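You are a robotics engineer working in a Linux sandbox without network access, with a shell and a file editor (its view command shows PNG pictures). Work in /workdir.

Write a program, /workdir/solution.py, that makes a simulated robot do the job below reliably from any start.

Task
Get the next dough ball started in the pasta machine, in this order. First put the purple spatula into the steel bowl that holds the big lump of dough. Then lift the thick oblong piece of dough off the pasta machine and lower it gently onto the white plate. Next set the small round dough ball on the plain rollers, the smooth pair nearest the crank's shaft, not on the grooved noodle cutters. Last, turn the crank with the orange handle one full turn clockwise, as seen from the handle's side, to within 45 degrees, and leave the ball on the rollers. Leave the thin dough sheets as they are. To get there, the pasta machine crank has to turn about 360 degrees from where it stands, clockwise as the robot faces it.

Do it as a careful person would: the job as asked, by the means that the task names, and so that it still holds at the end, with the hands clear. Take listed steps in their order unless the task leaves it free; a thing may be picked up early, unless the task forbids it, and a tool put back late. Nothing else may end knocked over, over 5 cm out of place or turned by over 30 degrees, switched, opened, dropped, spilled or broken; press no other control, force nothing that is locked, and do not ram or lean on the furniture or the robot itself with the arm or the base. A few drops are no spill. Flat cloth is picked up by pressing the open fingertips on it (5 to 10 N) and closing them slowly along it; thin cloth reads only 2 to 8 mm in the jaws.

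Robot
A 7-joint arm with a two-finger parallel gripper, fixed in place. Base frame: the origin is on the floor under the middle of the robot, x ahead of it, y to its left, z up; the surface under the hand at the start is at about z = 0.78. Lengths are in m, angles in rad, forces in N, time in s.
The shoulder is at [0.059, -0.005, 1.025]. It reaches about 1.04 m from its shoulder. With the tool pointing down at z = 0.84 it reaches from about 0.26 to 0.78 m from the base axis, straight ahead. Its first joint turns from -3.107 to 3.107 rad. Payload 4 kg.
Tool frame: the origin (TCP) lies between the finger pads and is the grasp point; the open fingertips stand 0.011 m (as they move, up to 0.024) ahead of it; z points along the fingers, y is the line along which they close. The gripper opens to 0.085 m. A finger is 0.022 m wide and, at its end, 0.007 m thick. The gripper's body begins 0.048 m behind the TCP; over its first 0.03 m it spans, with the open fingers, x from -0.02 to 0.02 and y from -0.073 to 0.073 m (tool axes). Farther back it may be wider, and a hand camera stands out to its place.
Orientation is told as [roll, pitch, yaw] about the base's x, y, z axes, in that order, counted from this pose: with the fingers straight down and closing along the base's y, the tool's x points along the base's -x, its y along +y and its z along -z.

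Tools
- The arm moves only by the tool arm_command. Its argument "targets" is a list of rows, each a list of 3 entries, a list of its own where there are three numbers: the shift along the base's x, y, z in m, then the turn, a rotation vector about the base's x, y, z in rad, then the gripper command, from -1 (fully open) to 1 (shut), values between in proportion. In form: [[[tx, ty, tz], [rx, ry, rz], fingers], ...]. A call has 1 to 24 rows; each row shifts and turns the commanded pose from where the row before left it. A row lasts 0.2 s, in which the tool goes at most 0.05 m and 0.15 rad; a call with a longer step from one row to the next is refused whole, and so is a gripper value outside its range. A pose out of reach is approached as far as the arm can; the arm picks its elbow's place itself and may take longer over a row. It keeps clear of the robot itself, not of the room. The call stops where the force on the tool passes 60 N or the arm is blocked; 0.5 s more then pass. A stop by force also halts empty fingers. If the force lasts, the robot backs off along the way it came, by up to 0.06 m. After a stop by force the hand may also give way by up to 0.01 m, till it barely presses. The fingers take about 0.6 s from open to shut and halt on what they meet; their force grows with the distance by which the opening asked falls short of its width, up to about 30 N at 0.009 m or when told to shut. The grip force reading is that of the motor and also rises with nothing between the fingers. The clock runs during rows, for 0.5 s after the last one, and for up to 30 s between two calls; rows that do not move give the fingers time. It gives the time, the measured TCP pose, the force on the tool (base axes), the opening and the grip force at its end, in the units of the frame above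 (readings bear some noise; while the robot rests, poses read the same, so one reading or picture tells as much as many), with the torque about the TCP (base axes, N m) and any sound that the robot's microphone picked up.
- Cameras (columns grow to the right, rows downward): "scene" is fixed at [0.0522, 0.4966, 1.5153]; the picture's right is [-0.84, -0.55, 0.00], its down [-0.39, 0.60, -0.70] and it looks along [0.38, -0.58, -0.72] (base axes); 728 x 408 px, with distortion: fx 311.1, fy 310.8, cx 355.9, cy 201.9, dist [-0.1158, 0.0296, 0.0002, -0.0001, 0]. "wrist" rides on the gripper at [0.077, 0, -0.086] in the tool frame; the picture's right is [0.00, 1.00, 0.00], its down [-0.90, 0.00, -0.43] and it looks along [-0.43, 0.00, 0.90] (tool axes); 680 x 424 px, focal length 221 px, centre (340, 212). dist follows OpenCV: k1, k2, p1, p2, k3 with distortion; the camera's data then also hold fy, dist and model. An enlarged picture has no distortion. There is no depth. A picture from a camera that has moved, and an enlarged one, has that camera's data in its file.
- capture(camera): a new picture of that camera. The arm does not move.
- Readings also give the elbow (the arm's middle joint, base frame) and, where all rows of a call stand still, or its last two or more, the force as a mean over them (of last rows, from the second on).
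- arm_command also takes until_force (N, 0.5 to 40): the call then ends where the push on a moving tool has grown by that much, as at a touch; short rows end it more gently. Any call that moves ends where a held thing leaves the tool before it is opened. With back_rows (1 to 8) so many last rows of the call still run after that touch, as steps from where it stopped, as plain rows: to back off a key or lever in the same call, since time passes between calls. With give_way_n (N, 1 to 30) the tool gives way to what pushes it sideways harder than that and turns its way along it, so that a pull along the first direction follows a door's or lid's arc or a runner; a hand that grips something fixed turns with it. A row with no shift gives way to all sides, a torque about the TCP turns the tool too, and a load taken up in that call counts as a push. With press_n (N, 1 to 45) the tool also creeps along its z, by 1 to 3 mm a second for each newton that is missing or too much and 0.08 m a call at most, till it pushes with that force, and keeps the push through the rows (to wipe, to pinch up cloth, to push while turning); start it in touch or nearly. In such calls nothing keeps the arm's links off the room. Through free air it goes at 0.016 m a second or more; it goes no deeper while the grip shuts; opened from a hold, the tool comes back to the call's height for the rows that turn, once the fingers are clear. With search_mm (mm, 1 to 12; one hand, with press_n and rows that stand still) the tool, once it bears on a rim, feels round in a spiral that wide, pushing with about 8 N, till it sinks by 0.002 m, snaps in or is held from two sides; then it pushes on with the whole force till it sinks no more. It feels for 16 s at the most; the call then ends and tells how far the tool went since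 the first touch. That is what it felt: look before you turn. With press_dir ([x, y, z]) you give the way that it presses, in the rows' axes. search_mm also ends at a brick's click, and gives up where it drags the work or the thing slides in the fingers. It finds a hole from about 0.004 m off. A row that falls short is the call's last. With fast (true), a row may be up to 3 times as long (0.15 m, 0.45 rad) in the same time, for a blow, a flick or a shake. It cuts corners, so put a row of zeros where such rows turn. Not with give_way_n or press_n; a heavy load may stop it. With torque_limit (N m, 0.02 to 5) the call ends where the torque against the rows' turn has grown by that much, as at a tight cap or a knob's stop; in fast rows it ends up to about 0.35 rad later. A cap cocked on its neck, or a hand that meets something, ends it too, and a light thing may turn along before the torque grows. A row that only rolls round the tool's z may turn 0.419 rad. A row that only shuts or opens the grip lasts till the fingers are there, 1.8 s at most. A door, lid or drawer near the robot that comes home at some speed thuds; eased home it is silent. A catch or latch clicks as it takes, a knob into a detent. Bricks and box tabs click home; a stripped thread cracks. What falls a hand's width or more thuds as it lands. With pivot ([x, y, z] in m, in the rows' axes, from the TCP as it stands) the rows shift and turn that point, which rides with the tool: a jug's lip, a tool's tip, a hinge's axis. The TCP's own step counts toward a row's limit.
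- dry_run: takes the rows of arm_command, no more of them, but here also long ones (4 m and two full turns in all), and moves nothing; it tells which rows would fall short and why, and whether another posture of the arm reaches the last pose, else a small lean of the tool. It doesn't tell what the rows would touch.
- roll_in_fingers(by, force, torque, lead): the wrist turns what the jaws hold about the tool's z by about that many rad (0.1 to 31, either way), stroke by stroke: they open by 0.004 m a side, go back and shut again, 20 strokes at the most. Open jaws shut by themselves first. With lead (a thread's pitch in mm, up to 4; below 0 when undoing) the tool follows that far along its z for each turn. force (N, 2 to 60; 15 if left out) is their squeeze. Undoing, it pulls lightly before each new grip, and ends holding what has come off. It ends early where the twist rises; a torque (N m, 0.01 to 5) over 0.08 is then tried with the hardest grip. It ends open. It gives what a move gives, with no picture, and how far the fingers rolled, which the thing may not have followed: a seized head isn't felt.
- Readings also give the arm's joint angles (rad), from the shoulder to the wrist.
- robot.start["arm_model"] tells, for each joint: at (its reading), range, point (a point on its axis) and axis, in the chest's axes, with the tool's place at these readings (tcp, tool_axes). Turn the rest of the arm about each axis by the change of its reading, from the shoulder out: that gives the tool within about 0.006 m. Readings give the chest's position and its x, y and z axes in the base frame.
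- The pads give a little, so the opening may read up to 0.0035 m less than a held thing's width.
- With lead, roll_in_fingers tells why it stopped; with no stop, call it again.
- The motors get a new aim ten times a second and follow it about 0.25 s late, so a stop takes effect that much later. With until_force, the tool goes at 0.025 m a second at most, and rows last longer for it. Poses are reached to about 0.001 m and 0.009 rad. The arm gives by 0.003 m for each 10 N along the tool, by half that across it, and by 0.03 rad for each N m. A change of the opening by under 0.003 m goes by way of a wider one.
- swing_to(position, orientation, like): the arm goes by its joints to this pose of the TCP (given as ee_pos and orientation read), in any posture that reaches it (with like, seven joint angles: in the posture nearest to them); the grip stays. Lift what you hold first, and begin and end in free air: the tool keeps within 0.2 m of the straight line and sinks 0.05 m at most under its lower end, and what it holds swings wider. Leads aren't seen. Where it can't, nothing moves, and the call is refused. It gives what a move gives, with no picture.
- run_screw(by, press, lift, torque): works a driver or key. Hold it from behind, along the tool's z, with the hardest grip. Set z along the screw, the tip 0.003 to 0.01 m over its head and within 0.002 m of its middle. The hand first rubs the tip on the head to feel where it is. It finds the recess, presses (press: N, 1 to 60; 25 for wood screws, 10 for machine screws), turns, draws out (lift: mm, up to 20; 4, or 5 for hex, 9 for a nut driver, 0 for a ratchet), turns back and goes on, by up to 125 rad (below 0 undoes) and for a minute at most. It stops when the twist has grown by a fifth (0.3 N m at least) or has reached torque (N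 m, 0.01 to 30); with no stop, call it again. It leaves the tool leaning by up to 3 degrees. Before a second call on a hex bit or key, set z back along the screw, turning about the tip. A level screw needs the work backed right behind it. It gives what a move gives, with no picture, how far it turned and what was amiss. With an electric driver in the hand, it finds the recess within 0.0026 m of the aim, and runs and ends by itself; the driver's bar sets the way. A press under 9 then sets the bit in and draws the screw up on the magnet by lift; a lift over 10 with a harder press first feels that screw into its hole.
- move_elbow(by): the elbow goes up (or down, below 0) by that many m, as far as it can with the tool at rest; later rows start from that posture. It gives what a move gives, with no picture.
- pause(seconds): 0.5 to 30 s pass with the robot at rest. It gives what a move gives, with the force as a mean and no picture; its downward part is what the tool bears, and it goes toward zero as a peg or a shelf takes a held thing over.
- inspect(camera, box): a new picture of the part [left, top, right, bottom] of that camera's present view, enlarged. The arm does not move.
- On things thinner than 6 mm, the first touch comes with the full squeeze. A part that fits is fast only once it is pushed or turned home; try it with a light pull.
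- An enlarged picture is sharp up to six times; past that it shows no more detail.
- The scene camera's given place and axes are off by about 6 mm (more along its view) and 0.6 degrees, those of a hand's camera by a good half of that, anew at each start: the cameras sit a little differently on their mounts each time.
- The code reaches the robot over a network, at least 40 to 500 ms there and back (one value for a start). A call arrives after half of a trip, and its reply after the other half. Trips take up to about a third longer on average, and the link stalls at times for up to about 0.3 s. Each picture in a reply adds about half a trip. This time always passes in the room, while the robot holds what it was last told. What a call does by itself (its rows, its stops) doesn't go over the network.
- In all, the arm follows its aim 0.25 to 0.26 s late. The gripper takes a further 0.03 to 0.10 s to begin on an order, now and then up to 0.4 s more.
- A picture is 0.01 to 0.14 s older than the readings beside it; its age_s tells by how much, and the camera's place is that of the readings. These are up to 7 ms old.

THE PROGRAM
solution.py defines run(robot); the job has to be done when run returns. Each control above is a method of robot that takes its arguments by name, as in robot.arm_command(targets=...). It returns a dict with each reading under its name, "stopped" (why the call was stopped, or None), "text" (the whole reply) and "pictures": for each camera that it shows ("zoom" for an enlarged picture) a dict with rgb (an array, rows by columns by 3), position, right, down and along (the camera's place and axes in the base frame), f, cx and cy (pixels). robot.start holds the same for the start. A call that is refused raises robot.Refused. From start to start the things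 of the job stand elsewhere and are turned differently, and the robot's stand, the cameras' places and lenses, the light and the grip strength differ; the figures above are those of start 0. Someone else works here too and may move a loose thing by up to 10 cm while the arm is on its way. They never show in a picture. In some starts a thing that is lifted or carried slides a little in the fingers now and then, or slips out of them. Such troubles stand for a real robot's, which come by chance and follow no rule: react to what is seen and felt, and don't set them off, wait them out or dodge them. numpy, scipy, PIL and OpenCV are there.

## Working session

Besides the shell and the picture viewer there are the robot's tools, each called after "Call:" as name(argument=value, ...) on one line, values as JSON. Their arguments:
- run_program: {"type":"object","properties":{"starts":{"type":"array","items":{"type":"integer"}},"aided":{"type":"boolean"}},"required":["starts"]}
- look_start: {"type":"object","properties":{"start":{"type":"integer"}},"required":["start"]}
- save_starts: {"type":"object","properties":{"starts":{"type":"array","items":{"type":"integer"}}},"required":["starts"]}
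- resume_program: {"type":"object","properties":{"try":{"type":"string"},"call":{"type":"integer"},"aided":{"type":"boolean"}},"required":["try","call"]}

Start 0 reads:
clock: 0.0
ee_pos: [0.3652, -0.0902, 1.1757]
orientation: [0.0, 0.0, 0.0]
contact_force: [-0.4, 0.0, 0.5]
ft_torque: [0.01, 0.01, 0.0]
width: 0.0851
finger_force: 0.1
joint angles: [-0.143, 0.01, 0.15, 1.433, -0.002, 1.696, -2.848]
elbow: [0.0656, -0.0075, 1.4462]
chest position: [0.0, 0.0, 1.0246]
chest axes: [[1.0, -0.0002, 0.0], [0.0002, 1.0, 0.0], [0.0, 0.0, 1.0]]
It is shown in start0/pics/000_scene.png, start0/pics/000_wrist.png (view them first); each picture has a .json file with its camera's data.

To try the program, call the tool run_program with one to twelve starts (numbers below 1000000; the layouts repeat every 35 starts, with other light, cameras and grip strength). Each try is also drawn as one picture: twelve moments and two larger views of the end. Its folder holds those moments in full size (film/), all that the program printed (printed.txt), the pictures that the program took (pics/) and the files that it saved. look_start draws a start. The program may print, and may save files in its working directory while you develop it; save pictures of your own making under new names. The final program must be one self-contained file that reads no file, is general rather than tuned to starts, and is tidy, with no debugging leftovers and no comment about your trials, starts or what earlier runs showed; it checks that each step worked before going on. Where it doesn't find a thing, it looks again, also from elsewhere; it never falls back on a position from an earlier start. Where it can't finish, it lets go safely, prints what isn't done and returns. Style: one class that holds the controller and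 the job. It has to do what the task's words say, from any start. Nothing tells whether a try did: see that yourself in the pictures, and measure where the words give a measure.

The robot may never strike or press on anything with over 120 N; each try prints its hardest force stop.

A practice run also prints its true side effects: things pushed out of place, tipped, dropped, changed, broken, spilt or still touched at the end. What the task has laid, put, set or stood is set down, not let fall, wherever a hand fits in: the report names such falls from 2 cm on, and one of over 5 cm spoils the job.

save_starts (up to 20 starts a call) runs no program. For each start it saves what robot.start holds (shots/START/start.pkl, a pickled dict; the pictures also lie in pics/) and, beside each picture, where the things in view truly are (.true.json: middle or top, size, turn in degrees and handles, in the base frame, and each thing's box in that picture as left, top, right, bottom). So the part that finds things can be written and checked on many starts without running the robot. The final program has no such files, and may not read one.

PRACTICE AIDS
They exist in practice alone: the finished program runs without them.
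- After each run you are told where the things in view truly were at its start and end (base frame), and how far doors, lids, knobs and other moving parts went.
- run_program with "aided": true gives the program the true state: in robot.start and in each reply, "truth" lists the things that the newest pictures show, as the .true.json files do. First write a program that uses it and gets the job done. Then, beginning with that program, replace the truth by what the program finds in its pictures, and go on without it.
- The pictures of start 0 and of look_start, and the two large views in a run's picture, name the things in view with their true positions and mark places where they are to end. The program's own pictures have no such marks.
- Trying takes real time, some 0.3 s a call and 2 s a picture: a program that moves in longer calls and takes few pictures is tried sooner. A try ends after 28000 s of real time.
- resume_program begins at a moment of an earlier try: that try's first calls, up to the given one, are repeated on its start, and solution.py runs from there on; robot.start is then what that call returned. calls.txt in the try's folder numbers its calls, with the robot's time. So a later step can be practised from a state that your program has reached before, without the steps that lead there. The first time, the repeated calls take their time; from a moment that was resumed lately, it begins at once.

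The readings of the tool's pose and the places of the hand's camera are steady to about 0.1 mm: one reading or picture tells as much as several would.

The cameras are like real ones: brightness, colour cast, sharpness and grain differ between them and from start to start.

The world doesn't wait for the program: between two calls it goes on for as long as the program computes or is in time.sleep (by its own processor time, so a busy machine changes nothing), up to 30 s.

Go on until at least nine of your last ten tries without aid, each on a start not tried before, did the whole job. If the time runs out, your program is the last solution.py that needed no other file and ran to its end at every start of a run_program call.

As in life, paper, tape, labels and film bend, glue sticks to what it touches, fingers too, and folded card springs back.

```bash
cd /workdir; ls -laR . | head -50; cat start0/pics/*.json; nproc; free -g; python -c "import cv2,scipy,numpy;print(cv2.__version__,scipy.__version__,numpy.__version__)"
```

```text
.:
total 16
drwxr-xr-x  4 agent agent 4096 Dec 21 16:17 .
drwxr-xr-x 22 root  root  4096 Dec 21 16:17 ..
drwxr-xr-x  2 agent agent 4096 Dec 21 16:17 pics
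drwxr-xr-x  3 agent agent 4096 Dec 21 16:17 start0

./pics:
total 8
drwxr-xr-x 2 agent agent 4096 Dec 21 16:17 .
drwxr-xr-x 4 agent agent 4096 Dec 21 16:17 ..

./start0:
total 12
drwxr-xr-x 3 agent agent 4096 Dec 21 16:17 .
drwxr-xr-x 4 agent agent 4096 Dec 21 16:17 ..
drwxr-xr-x 2 agent agent 4096 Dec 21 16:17 pics

./start0/pics:
total 824
drwxr-xr-x 2 agent agent   4096 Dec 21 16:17 .
drwxr-xr-x 3 agent agent   4096 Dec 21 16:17 ..
-rw-r--r-- 1 agent agent    277 Jan  1  1970 000_scene.json
-rw-r--r-- 1 agent agent 405334 Jan  1  1970 000_scene.png
-rw-r--r-- 1 agent agent    192 Jan  1  1970 000_wrist.json
-rw-r--r-- 1 agent agent 421086 Jan  1  1970 000_wrist.png
{"position": [0.0522, 0.4966, 1.5153], "right": [-0.8363, -0.5483, 0.0], "down": [-0.3926, 0.5988, -0.6981], "along": [0.3828, -0.5838, -0.716], "f": 311.1, "cx": 355.9, "cy": 201.9, "fy": 310.8, "dist": [-0.1158, 0.0296, 0.0002, -0.0001, 0], "model": "radial", "age_s": 0.038}{"position": [0.2887, -0.0903, 1.2618], "right": [0.0012, 1.0, 0.0008], "down": [0.9029, -0.0014, 0.43], "along": [0.43, 0.0002, -0.9029], "f": 221.0, "cx": 340.0, "cy": 212.0, "age_s": 0.035}2
               total        used        free      shared  buff/cache   available
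Mem:               3           0           3           0           0           3
Swap:              0           0           0
4.12.0 1.16.1 2.3.5
```

View /workdir/start0/pics/000_scene.png

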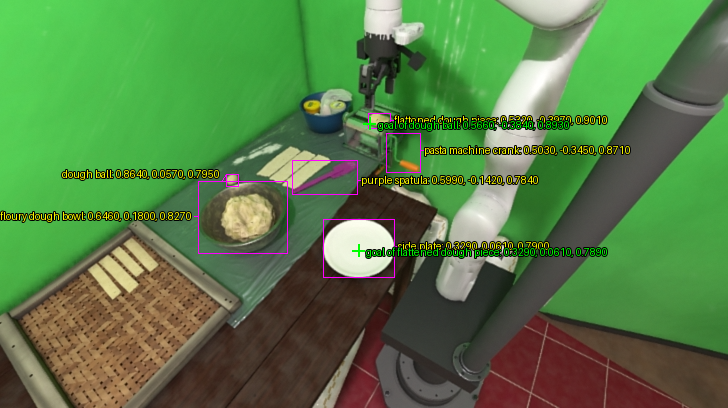

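View /workdir/start0/pics/000_wrist.png

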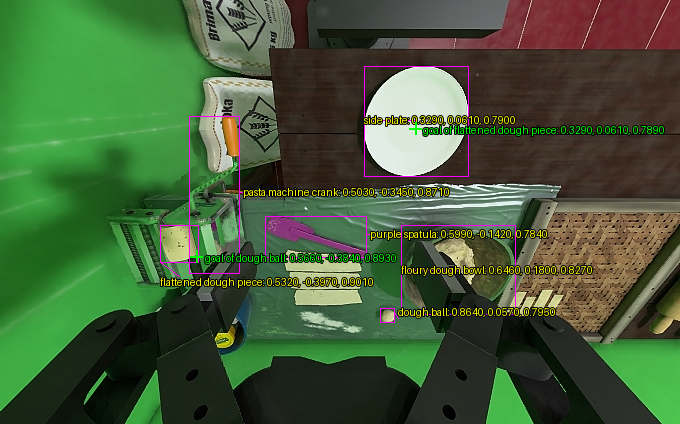

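Call:
save_starts(starts=[0,1,2,3,4,5,6,7,8,9,10,11,12,13,14,15,16,17,18,19])

```text
shots/0: start.pkl, pics/000_scene.true.json, pics/000_wrist.true.json
shots/1: start.pkl, pics/000_scene.true.json, pics/000_wrist.true.json
shots/2: start.pkl, pics/000_scene.true.json, pics/000_wrist.true.json
shots/3: start.pkl, pics/000_scene.true.json, pics/000_wrist.true.json
shots/4: start.pkl, pics/000_scene.true.json, pics/000_wrist.true.json
shots/5: start.pkl, pics/000_scene.true.json, pics/000_wrist.true.json
shots/6: start.pkl, pics/000_scene.true.json, pics/000_wrist.true.json
shots/7: start.pkl, pics/000_scene.true.json, pics/000_wrist.true.json
shots/8: start.pkl, pics/000_scene.true.json, pics/000_wrist.true.json
shots/9: start.pkl, pics/000_scene.true.json, pics/000_wrist.true.json
shots/10: start.pkl, pics/000_scene.true.json, pics/000_wrist.true.json
shots/11: start.pkl, pics/000_scene.true.json, pics/000_wrist.true.json
shots/12: start.pkl, pics/000_scene.true.json, pics/000_wrist.true.json
shots/13: start.pkl, pics/000_scene.true.json, pics/000_wrist.true.json
shots/14: start.pkl, pics/000_scene.true.json, pics/000_wrist.true.json
shots/15: start.pkl, pics/000_scene.true.json, pics/000_wrist.true.json
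shots/16: start.pkl, pics/000_scene.true.json, pics/000_wrist.true.json
shots/17: start.pkl, pics/000_scene.true.json, pics/000_wrist.true.json
shots/18: start.pkl, pics/000_scene.true.json, pics/000_wrist.true.json
shots/19: start.pkl, pics/000_scene.true.json, pics/000_wrist.true.json
```

```bash
cd /workdir; ls -R shots/0; cat shots/0/pics/000_scene.true.json; echo; cat shots/0/pics/000_wrist.true.json; echo; python -c "
import pickle
d=pickle.load(open('shots/0/start.pkl','rb'))
for k,v in d.items():
    if k=='pictures':
        for c,p in v.items(): print(c,{a:(b.shape if a=='rgb' else b) for a,b in p.items()})
    else: print(k,v)
"
```

```text
shots/0:
pics
start.pkl

shots/0/pics:
000_scene.json
000_scene.png
000_scene.true.json
000_wrist.json
000_wrist.png
000_wrist.true.json
{"time_s": 0.0, "things": [{"name": "purple spatula", "centre": [0.599, -0.142, 0.784], "size": [0.266, 0.06, 0.008], "yaw": 69.0, "tilt": 0, "foot_top_z": [0.78, 0.788], "box": [292, 160, 357, 194]}, {"name": "floury dough bowl", "centre": [0.646, 0.18, 0.827], "size": [0.252, 0.248, 0.094], "yaw": 153.0, "tilt": 0, "foot_top_z": [0.78, 0.875], "box": [198, 181, 287, 253]}, {"name": "flattened dough piece", "centre": [0.532, -0.397, 0.901], "corners": [[0.567, -0.381, 0.885], [0.498, -0.378, 0.889], [0.495, -0.413, 0.909], [0.564, -0.417, 0.911]], "top_z": 0.916, "box": [368, 113, 390, 128]}, {"name": "side plate", "centre": [0.329, 0.061, 0.79], "size": [0.2, 0.197, 0.02], "yaw": -25.0, "tilt": 0, "foot_top_z": [0.78, 0.8], "box": [323, 219, 394, 277]}, {"name": "dough ball", "centre": [0.864, 0.057, 0.795], "corners": [[0.882, 0.065, 0.796], [0.854, 0.077, 0.793], [0.848, 0.045, 0.793], [0.874, 0.038, 0.793]], "top_z": 0.814, "box": [226, 174, 238, 186]}, {"name": "pasta machine rollers",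 "top": [0.566, -0.384, 0.893], "size": [0.06, 0.136], "yaw": -93.0}, {"name": "pasta machine crank", "centre": [0.503, -0.345, 0.871], "handles": [[0.343, -0.281, 0.848]], "moves": "turns", "axis": [1.0, -0.05, 0.0], "pivot": [0.567, -0.369, 0.88], "now": -0.0, "shut_open": [0.0, 360.0], "box": [386, 133, 420, 172]}]}
{"time_s": 0.0, "things": [{"name": "purple spatula", "centre": [0.599, -0.142, 0.784], "size": [0.266, 0.06, 0.008], "yaw": 69.0, "tilt": 0, "foot_top_z": [0.78, 0.788], "box": [265, 216, 366, 257]}, {"name": "floury dough bowl", "centre": [0.646, 0.18, 0.827], "size": [0.252, 0.248, 0.094], "yaw": 153.0, "tilt": 0, "foot_top_z": [0.78, 0.875], "box": [401, 225, 515, 314]}, {"name": "flattened dough piece", "centre": [0.532, -0.397, 0.901], "corners": [[0.567, -0.381, 0.885], [0.498, -0.378, 0.889], [0.495, -0.413, 0.909], [0.564, -0.417, 0.911]], "top_z": 0.916, "box": [160, 225, 198, 262]}, {"name": "side plate", "centre": [0.329, 0.061, 0.79], "size": [0.2, 0.197, 0.02], "yaw": -25.0, "tilt": 0, "foot_top_z": [0.78, 0.8], "box": [364, 66, 468, 176]}, {"name": "dough ball", "centre": [0.864, 0.057, 0.795], "corners": [[0.882, 0.065, 0.796], [0.854, 0.077, 0.793], [0.848, 0.045, 0.793], [0.874, 0.038, 0.793]], "top_z": 0.814, "box": [380, 308, 394, 322]}, {"name": "pasta machine rollers", "top": [0.566, -0.384, 0.893], "size": [0.06, 0.136], "yaw": -93.0}, {"name": "pasta machine crank", "centre": [0.503, -0.345, 0.871], "handles": [[0.343, -0.281, 0.848]], "moves": "turns", "axis": [1.0, -0.05, 0.0], "pivot": [0.567, -0.369, 0.88], "now": -0.0, "shut_open": [0.0, 360.0], "box": [189, 116, 239, 273]}]}
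stopped None
text clock: 0.0
ee_pos: [0.3652, -0.0902, 1.1757]
orientation: [0.0, 0.0, 0.0]
contact_force: [-0.4, 0.0, 0.5]
ft_torque: [0.01, 0.01, 0.0]
width: 0.0851
finger_force: 0.1
joint angles: [-0.143, 0.01, 0.15, 1.433, -0.002, 1.696, -2.848]
elbow: [0.0656, -0.0075, 1.4462]
chest position: [0.0, 0.0, 1.0246]
chest axes: [[1.0, -0.0002, 0.0], [0.0002, 1.0, 0.0], [0.0, 0.0, 1.0]]
clock 0.0
ee_pos [0.3652, -0.0902, 1.1757]
orientation [0.0, 0.0, 0.0]
contact_force [-0.4, 0.0, 0.5]
ft_torque [0.01, 0.01, 0.0]
width 0.0851
finger_force 0.1
joint angles [-0.143, 0.01, 0.15, 1.433, -0.002, 1.696, -2.848]
elbow [0.0656, -0.0075, 1.4462]
chest position [0.0, 0.0, 1.0246]
chest axes [[1.0, -0.0002, 0.0], [0.0002, 1.0, 0.0], [0.0, 0.0, 1.0]]
scene {'position': array([0.0522, 0.4966, 1.5153]), 'right': array([-0.8363, -0.5483,  0.    ]), 'down': array([-0.3926,  0.5988, -0.6981]), 'along': array([ 0.3828, -0.5838, -0.716 ]), 'f': 311.1, 'cx': 355.9, 'cy': 201.9, 'fy': 310.8, 'dist': array([-1.158e-01,  2.960e-02,  2.000e-04, -1.000e-04,  0.000e+00]), 'model': 'radial', 'age_s': 0.038, 'rgb': (408, 728, 3)}
wrist {'position': array([ 0.2887, -0.0903,  1.2618]), 'right': array([1.2e-03, 1.0e+00, 8.0e-04]), 'down': array([ 0.9029, -0.0014,  0.43  ]), 'along': array([ 4.300e-01,  2.000e-04, -9.029e-01]), 'f': 221.0, 'cx': 340.0, 'cy': 212.0, 'age_s': 0.035, 'rgb': (424, 680, 3)}
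arm_model {'at': [-0.14382, 0.011, 0.1501, 1.43326, -0.00157, 1.69716, -2.84785], 'range': [[-3.05433, 3.05433], [-2.19911, 2.19911], [-3.05433, 3.05433], [0.03491, 2.53073], [-3.05433, 3.05433], [-2.04204, 2.04204], [-3.05433, 3.05433]], 'point': [[0.06, 0.0, -0.1284], [0.0592, -0.0053, 0.0], [0.0606, -0.012, 0.2104], [0.0648, -0.0062, 0.4207], [0.2645, -0.06, 0.447], [0.3652, -0.0902, 0.4604], [0.3652, -0.0901, 0.2929]], 'axis': [[0.0, 0.0, 1.0], [0.1433, 0.9897, 0.0], [-0.011, 0.0016, -0.9999], [0.2897, 0.9571, -0.0017], [-0.9495, 0.2872, -0.1262], [0.2895, 0.9572, -0.0001], [-0.0002, 0.0001, 1.0]], 'slides': [False, False, False, False, False, False, False], 'tcp': [0.3653, -0.0901, 0.1509], 'tool_axes': [[-1.0, 0.0001, -0.0002], [0.0001, 1.0, -0.0001], [0.0002, -0.0001, -1.0]]}
```

```bash
cd /workdir; mkdir -p dev; cat > dev/mont.py <<'E'
import sys,cv2,numpy as np
def mont(files,out,cols=2,scale=1,labels=None):
    ims=[cv2.imread(f) if isinstance(f,str) else f for f in files]
    ims=[cv2.resize(i,None,fx=scale,fy=scale,interpolation=cv2.INTER_AREA if scale<1 else cv2.INTER_CUBIC) for i in ims]
    h=max(i.shape[0] for i in ims);w=max(i.shape[1] for i in ims)
    rows=(len(ims)+cols-1)//cols
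    M=np.zeros((rows*h,cols*w,3),np.uint8)
    for k,i in enumerate(ims):
        if labels: cv2.putText(i,str(labels[k]),(4,16),0,0.55,(0,255,255),2)
        M[k//cols*h:k//cols*h+i.shape[0],k%cols*w:k%cols*w+i.shape[1]]=i
    cv2.imwrite(out,M)
if __name__=='__main__':
    mont(sys.argv[4:],sys.argv[1],int(sys.argv[2]),float(sys.argv[3]),labels=[f.split('/')[-1] for f in sys.argv[4:]])
E
python -c "
import sys;sys.path.insert(0,'dev')
from mont import *
mont([f'shots/{i}/pics/000_scene.png' for i in range(9)],'dev/a.png',3,0.9,list(range(9)))
mont([f'shots/{i}/pics/000_wrist.png' for i in range(9)],'dev/b.png',3,0.95,list(range(9)))
"
```

```text
(no output)
```

View /workdir/dev/a.png

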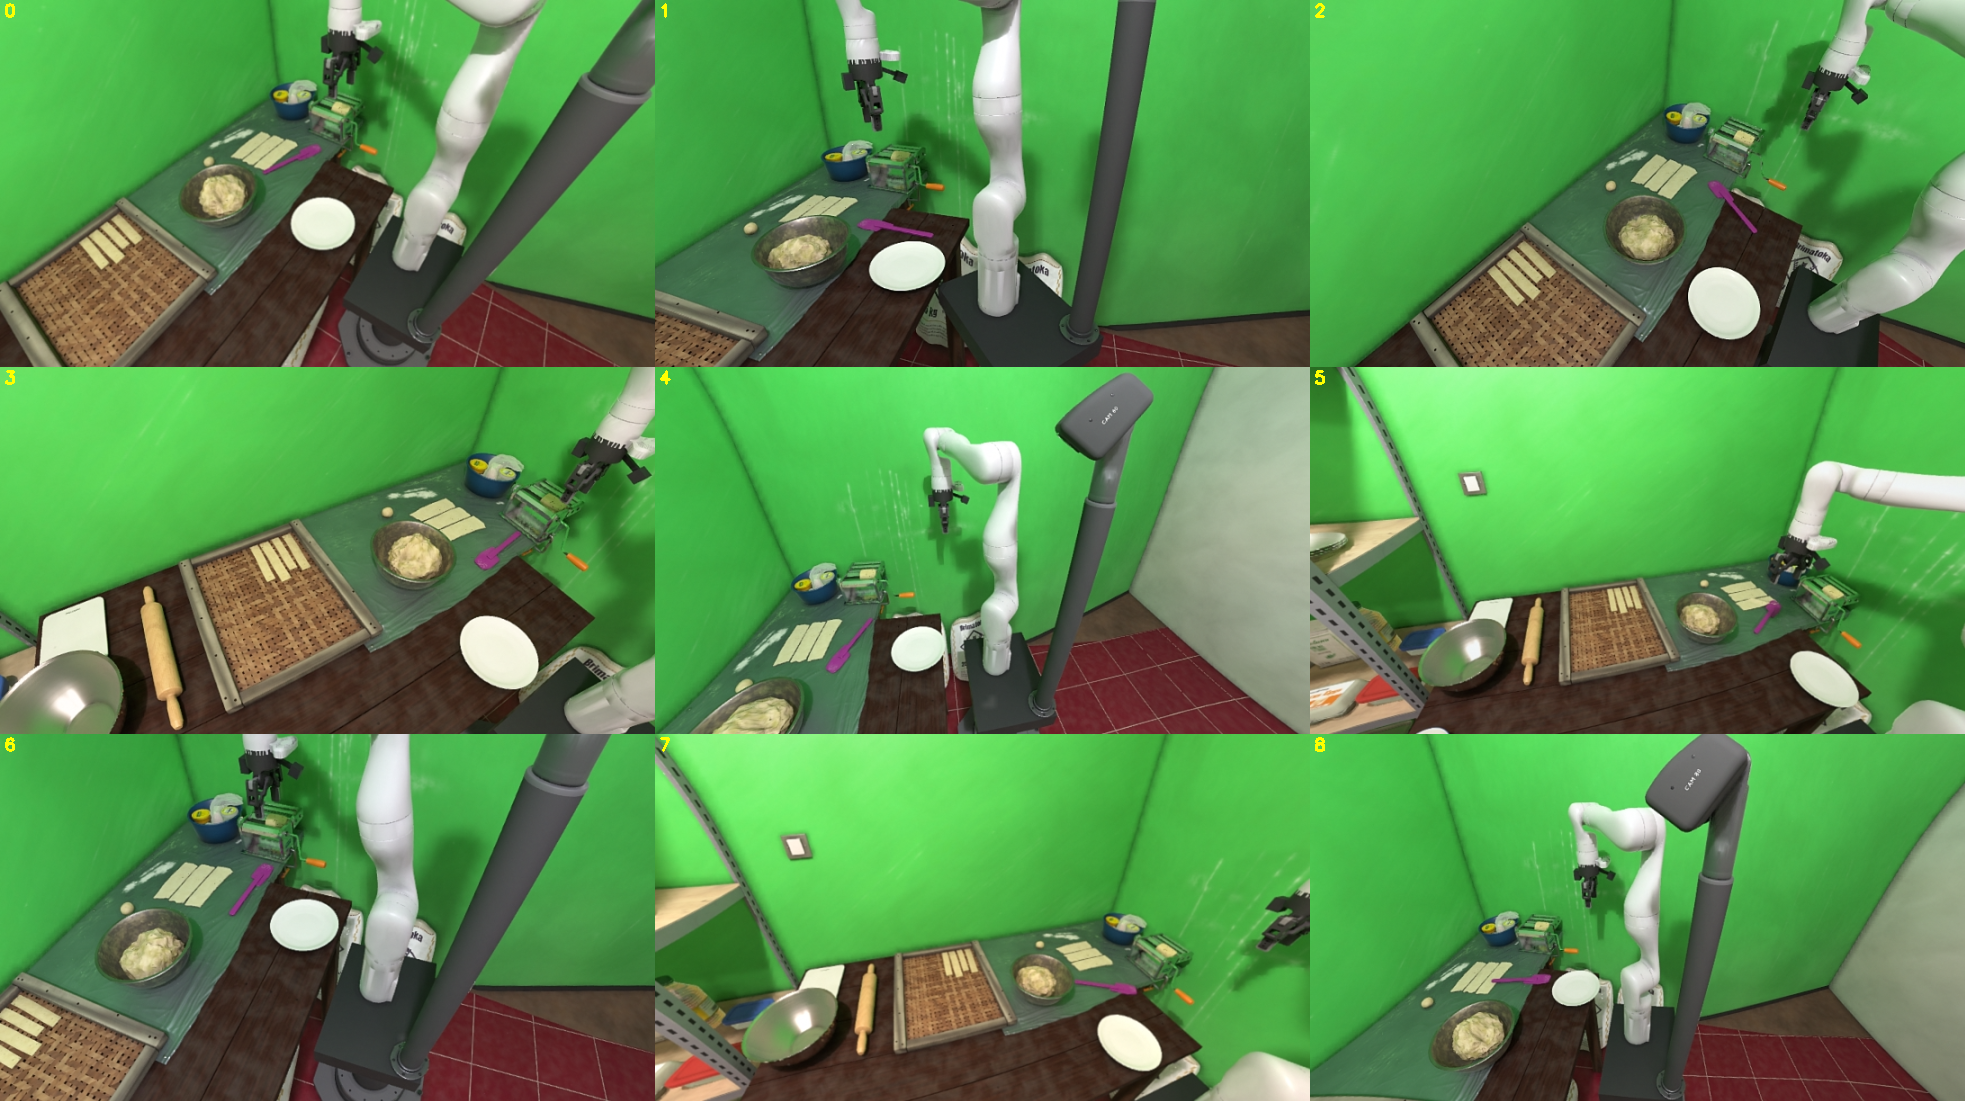

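View /workdir/dev/b.png

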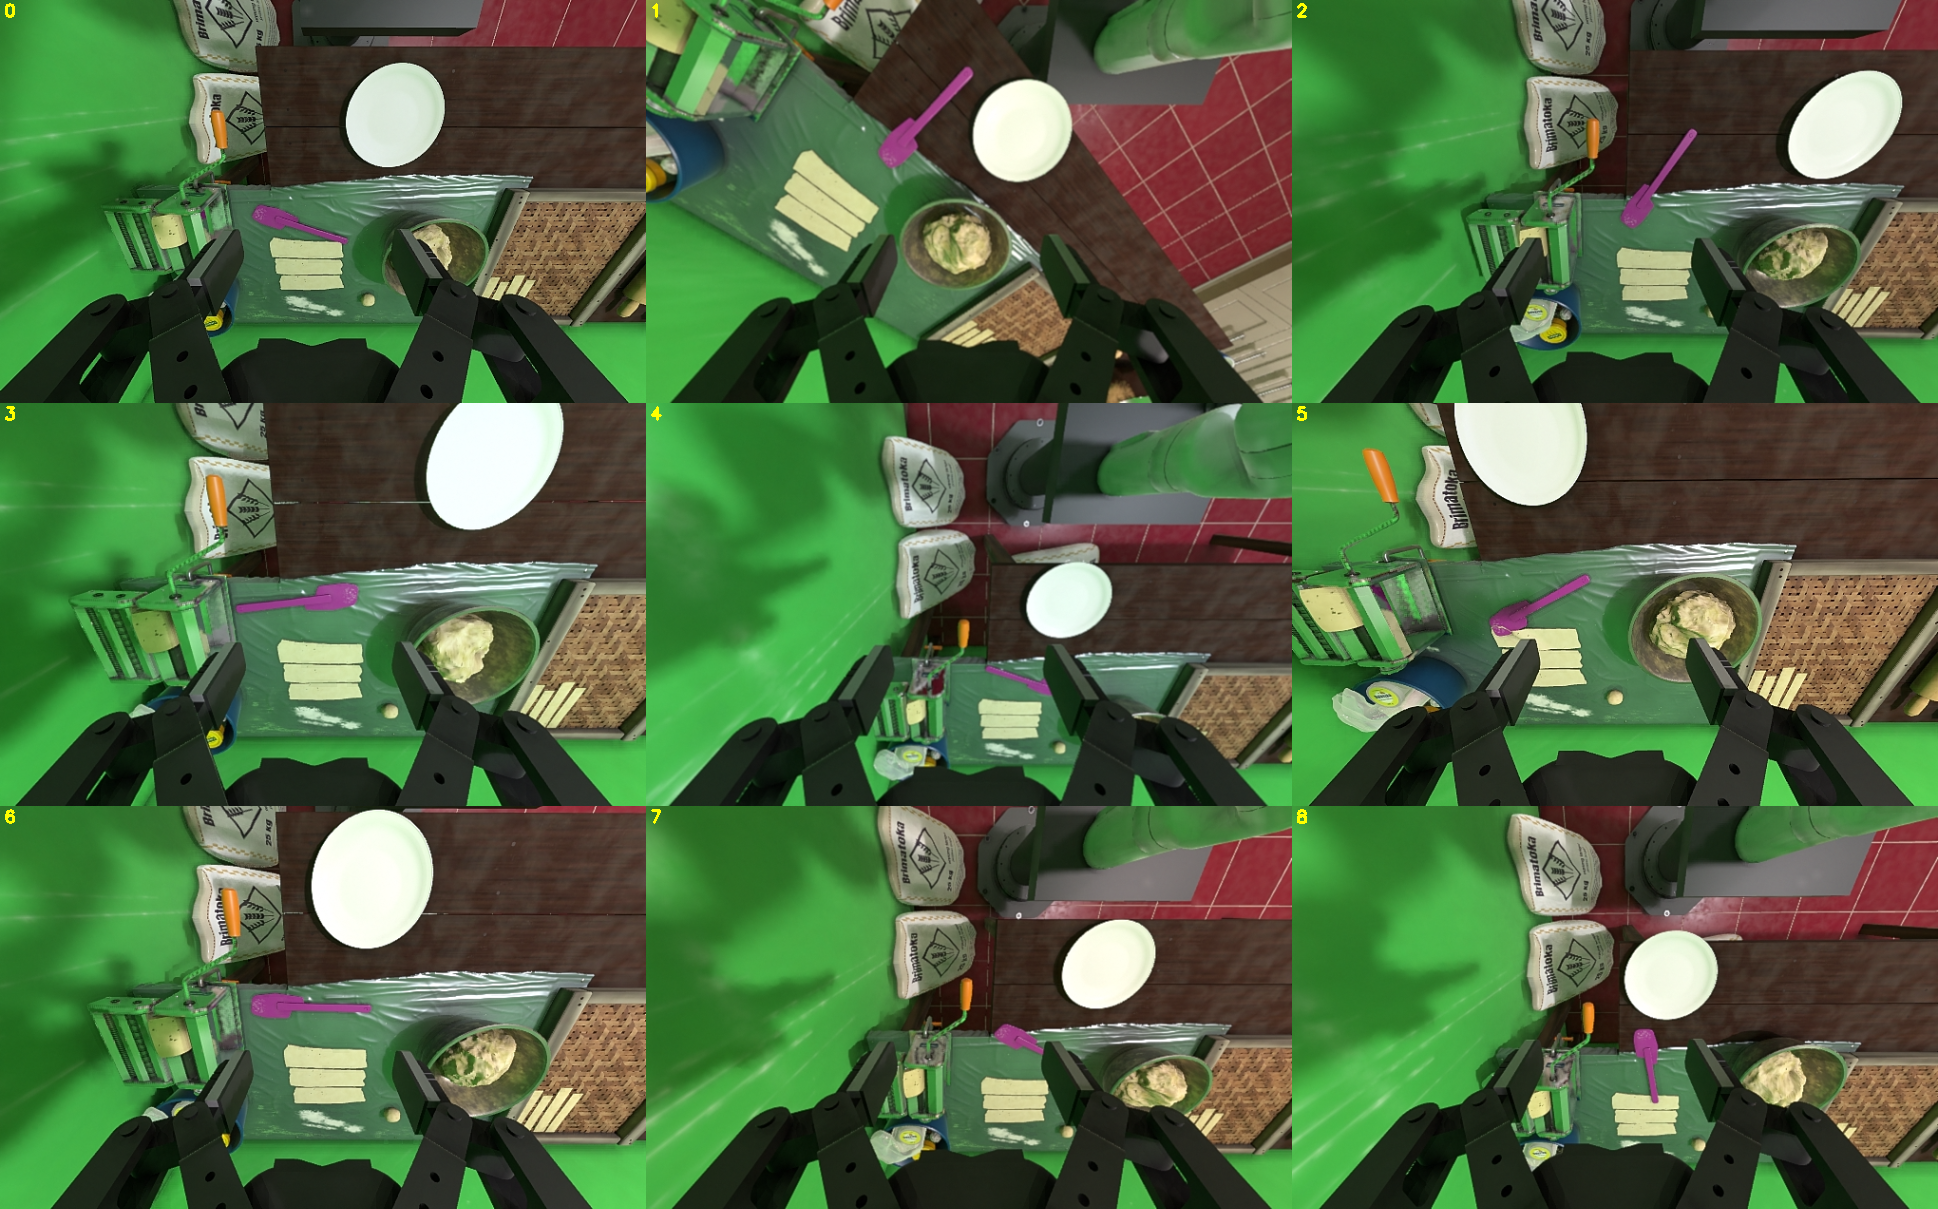

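```bash
cd /workdir; python -c "
import json,pickle,numpy as np
for i in range(20):
    T={}
    for c in ('scene','wrist'):
        for t in json.load(open(f'shots/{i}/pics/000_{c}.true.json'))['things']: T[t['name']]=t
    d=pickle.load(open(f'shots/{i}/start.pkl','rb'))
    s=T['purple spatula'];b=T['floury dough bowl'];p=T['side plate'];r=T['pasta machine rollers'];c=T['pasta machine crank'];f=T['flattened dough piece'];ba=T.get('dough ball',{})
    print(i,'ee',d['ee_pos'],'sh',d['chest position'],'sp',s['centre'],s['yaw'],s['size'][0],'bowl',b['centre'],b['size'][0],'pl',p['centre'],p['size'][0],'ball',ba.get('centre'))
    print('    roll',r['top'],r['yaw'],r['size'],'piv',c['pivot'],c['axis'],'h',c['handles'],c['now'],'piece',f['centre'],f['top_z'], len(T))
"
```

```text
0 ee [0.3652, -0.0902, 1.1757] sh [0.0, 0.0, 1.0246] sp [0.599, -0.142, 0.784] 69.0 0.266 bowl [0.646, 0.18, 0.827] 0.252 pl [0.329, 0.061, 0.79] 0.2 ball [0.864, 0.057, 0.795]
    roll [0.566, -0.384, 0.893] -93.0 [0.06, 0.136] piv [0.567, -0.369, 0.88] [1.0, -0.05, 0.0] h [[0.343, -0.281, 0.848]] -0.0 piece [0.532, -0.397, 0.901] 0.916 7
1 ee [0.235, -0.2937, 1.1596] sh [-0.0001, 0.0001, 1.0248] sp [0.193, -0.389, 0.784] 132.0 0.266 bowl [0.455, -0.322, 0.827] 0.252 pl [0.221, -0.185, 0.79] 0.2 ball [0.616, -0.606, 0.795]
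    roll [0.094, -0.707, 0.893] -138.0 [0.06, 0.136] piv [0.105, -0.697, 0.88] [0.67, -0.74, 0.0] h [[0.009, -0.477, 0.848]] -0.0 piece [0.06, -0.692, 0.901] 0.916 8
2 ee [0.3589, -0.2874, 1.1484] sh [0.0, 0.0003, 1.0245] sp [0.45, -0.196, 0.784] 149.0 0.266 bowl [0.628, 0.122, 0.827] 0.252 pl [0.334, 0.155, 0.79] 0.2 ball [0.864, 0.007, 0.795]
    roll [0.566, -0.434, 0.893] -93.0 [0.06, 0.136] piv [0.567, -0.419, 0.88] [1.0, -0.05, 0.0] h [[0.343, -0.331, 0.848]] -0.0 piece [0.532, -0.447, 0.901] 0.916 13
3 ee [0.4238, -0.1781, 1.1076] sh [-0.0001, 0.0001, 1.025] sp [0.536, -0.233, 0.784] -83.0 0.266 bowl [0.629, 0.109, 0.827] 0.252 pl [0.289, 0.089, 0.79] 0.2 ball [0.864, 0.007, 0.795]
    roll [0.566, -0.434, 0.893] -93.0 [0.06, 0.136] piv [0.567, -0.419, 0.88] [1.0, -0.05, 0.0] h [[0.343, -0.331, 0.848]] -0.0 piece [0.532, -0.447, 0.901] 0.916 14
4 ee [0.2004, -0.3184, 1.1771] sh [-0.0001, -0.0002, 1.0249] sp [0.603, -0.146, 0.784] -113.0 0.266 bowl [0.758, 0.166, 0.827] 0.252 pl [0.337, -0.077, 0.79] 0.2 ball [0.914, 0.007, 0.795]
    roll [0.616, -0.434, 0.893] -93.0 [0.06, 0.136] piv [0.617, -0.419, 0.88] [1.0, -0.05, 0.0] h [[0.393, -0.331, 0.848]] -0.0 piece [0.582, -0.447, 0.901] 0.916 7
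5 ee [0.456, 0.0585, 1.1212] sh [0.0, 0.0001, 1.0246] sp [0.583, -0.112, 0.787] 118.0 0.266 bowl [0.608, 0.208, 0.827] 0.252 pl [0.283, -0.082, 0.79] 0.2 ball [0.864, 0.057, 0.795]
    roll [0.566, -0.384, 0.893] -93.0 [0.06, 0.136] piv [0.567, -0.369, 0.88] [1.0, -0.05, 0.0] h [[0.343, -0.281, 0.848]] -0.0 piece [0.532, -0.397, 0.901] 0.916 9
6 ee [0.4189, -0.1896, 1.114] sh [0.0001, 0.0, 1.0249] sp [0.533, -0.216, 0.784] 88.0 0.266 bowl [0.649, 0.142, 0.827] 0.252 pl [0.304, -0.109, 0.79] 0.2 ball [0.864, 0.007, 0.795]
    roll [0.566, -0.434, 0.893] -93.0 [0.06, 0.136] piv [0.567, -0.419, 0.88] [1.0, -0.05, 0.0] h [[0.343, -0.331, 0.848]] -0.0 piece [0.532, -0.447, 0.901] 0.916 13
7 ee [0.2555, -0.2762, 1.171] sh [0.0001, 0.0, 1.0251] sp [0.532, -0.083, 0.784] 61.0 0.266 bowl [0.608, 0.208, 0.827] 0.252 pl [0.299, 0.035, 0.79] 0.2 ball [0.864, 0.057, 0.795]
    roll [0.566, -0.384, 0.893] -93.0 [0.06, 0.136] piv [0.567, -0.369, 0.88] [1.0, -0.05, 0.0] h [[0.343, -0.281, 0.848]] -0.0 piece [0.532, -0.397, 0.901] 0.916 8
8 ee [0.2581, -0.2736, 1.149] sh [-0.0, 0.0001, 1.0247] sp [0.591, -0.178, 0.785] 11.0 0.266 bowl [0.572, 0.136, 0.827] 0.252 pl [0.324, -0.153, 0.79] 0.2 ball [0.914, 0.007, 0.795]
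    roll [0.616, -0.434, 0.893] -93.0 [0.06, 0.136] piv [0.617, -0.419, 0.88] [1.0, -0.05, 0.0] h [[0.393, -0.331, 0.848]] -0.0 piece [0.582, -0.447, 0.901] 0.916 7
9 ee [0.4368, -0.1436, 1.1072] sh [-0.0001, 0.0, 1.0246] sp [0.531, -0.138, 0.784] -168.0 0.266 bowl [0.732, 0.158, 0.827] 0.252 pl [0.395, 0.092, 0.79] 0.2 ball [0.914, 0.057, 0.795]
    roll [0.616, -0.384, 0.893] -93.0 [0.06, 0.136] piv [0.617, -0.369, 0.88] [1.0, -0.05, 0.0] h [[0.393, -0.281, 0.848]] -0.0 piece [0.582, -0.397, 0.901] 0.916 13
10 ee [0.3735, 0.0472, 1.1691] sh [0.0001, 0.0001, 1.0249] sp [0.592, -0.211, 0.784] 100.0 0.266 bowl [0.608, 0.158, 0.827] 0.252 pl [0.33, -0.06, 0.79] 0.2 ball [0.864, 0.007, 0.795]
    roll [0.566, -0.434, 0.893] -93.0 [0.06, 0.136] piv [0.567, -0.419, 0.88] [1.0, -0.05, 0.0] h [[0.343, -0.331, 0.848]] -0.0 piece [0.532, -0.447, 0.901] 0.916 8
11 ee [0.4147, -0.0895, 1.1337] sh [0.0001, -0.0001, 1.0248] sp [0.522, -0.196, 0.784] -151.0 0.266 bowl [0.625, 0.08, 0.827] 0.252 pl [0.33, -0.06, 0.79] 0.2 ball [0.864, 0.007, 0.795]
    roll [0.566, -0.434, 0.893] -93.0 [0.06, 0.136] piv [0.567, -0.419, 0.88] [1.0, -0.05, 0.0] h [[0.344, -0.331, 0.848]] -0.0 piece [0.532, -0.447, 0.901] 0.916 9
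12 ee [0.3487, 0.1411, 1.1917] sh [0.0, 0.0001, 1.0246] sp [0.522, -0.196, 0.784] -151.0 0.266 bowl [0.666, 0.1, 0.827] 0.252 pl [0.311, 0.183, 0.79] 0.2 ball [0.864, 0.007, 0.795]
    roll [0.566, -0.434, 0.893] -93.0 [0.06, 0.136] piv [0.567, -0.419, 0.88] [1.0, -0.05, 0.0] h [[0.344, -0.331, 0.848]] -0.0 piece [0.532, -0.447, 0.901] 0.916 7
13 ee [0.3759, 0.019, 1.189] sh [0.0001, 0.0, 1.0248] sp [0.335, -0.214, 0.784] 171.0 0.266 bowl [0.615, 0.096, 0.827] 0.252 pl [0.306, 0.073, 0.79] 0.2 ball [0.864, 0.007, 0.795]
    roll [0.566, -0.434, 0.893] -93.0 [0.06, 0.136] piv [0.567, -0.419, 0.88] [1.0, -0.05, 0.0] h [[0.343, -0.331, 0.848]] -0.0 piece [0.532, -0.447, 0.901] 0.916 8
14 ee [0.5168, 0.168, 1.0944] sh [-0.0001, 0.0001, 1.0247] sp [0.577, -0.206, 0.784] 83.0 0.266 bowl [0.622, 0.118, 0.827] 0.252 pl [0.325, 0.086, 0.79] 0.2 ball [0.864, 0.007, 0.795]
    roll [0.566, -0.434, 0.893] -93.0 [0.06, 0.136] piv [0.567, -0.419, 0.88] [1.0, -0.05, 0.0] h [[0.343, -0.331, 0.848]] -0.0 piece [0.532, -0.447, 0.901] 0.916 8
15 ee [0.3912, 0.2413, 1.1217] sh [0.0002, 0.0, 1.0248] sp [0.42, -0.119, 0.784] -19.0 0.266 bowl [0.653, 0.148, 0.827] 0.252 pl [0.355, 0.118, 0.79] 0.2 ball [0.864, 0.007, 0.795]
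    roll [0.566, -0.434, 0.893] -93.0 [0.06, 0.136] piv [0.567, -0.419, 0.88] [1.0, -0.05, 0.0] h [[0.343, -0.331, 0.848]] -0.0 piece [0.532, -0.447, 0.901] 0.916 8
16 ee [0.376, -0.0181, 1.1273] sh [0.0001, -0.0001, 1.0248] sp [0.387, -0.232, 0.784] -4.0 0.266 bowl [0.692, 0.109, 0.827] 0.252 pl [0.307, 0.066, 0.79] 0.2 ball [0.864, 0.007, 0.795]
    roll [0.566, -0.434, 0.893] -93.0 [0.06, 0.136] piv [0.567, -0.419, 0.88] [1.0, -0.05, 0.0] h [[0.343, -0.331, 0.848]] -0.0 piece [0.532, -0.447, 0.901] 0.916 7
17 ee [0.3764, -0.0118, 1.1676] sh [-0.0001, -0.0001, 1.0248] sp [0.556, -0.173, 0.784] 107.0 0.266 bowl [0.653, 0.132, 0.827] 0.252 pl [0.326, -0.003, 0.79] 0.2 ball [0.864, 0.007, 0.795]
    roll [0.566, -0.434, 0.893] -93.0 [0.06, 0.136] piv [0.567, -0.419, 0.88] [1.0, -0.05, 0.0] h [[0.343, -0.331, 0.848]] -0.0 piece [0.532, -0.447, 0.901] 0.916 7
18 ee [0.4036, -0.2205, 1.0969] sh [-0.0002, 0.0, 1.0249] sp [0.61, -0.232, 0.784] 81.0 0.266 bowl [0.665, 0.103, 0.827] 0.252 pl [0.373, 0.143, 0.79] 0.2 ball [0.864, 0.007, 0.795]
    roll [0.566, -0.434, 0.893] -93.0 [0.06, 0.136] piv [0.567, -0.419, 0.88] [1.0, -0.05, 0.0] h [[0.343, -0.331, 0.848]] -0.0 piece [0.532, -0.447, 0.901] 0.916 14
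19 ee [0.2223, -0.3033, 1.1529] sh [-0.0, -0.0, 1.025] sp [0.474, -0.183, 0.784] -24.0 0.266 bowl [0.636, 0.057, 0.827] 0.252 pl [0.307, 0.065, 0.79] 0.2 ball [0.864, 0.007, 0.795]
    roll [0.566, -0.434, 0.893] -93.0 [0.06, 0.136] piv [0.567, -0.419, 0.88] [1.0, -0.05, 0.0] h [[0.343, -0.331, 0.848]] -0.0 piece [0.532, -0.447, 0.901] 0.916 7
```

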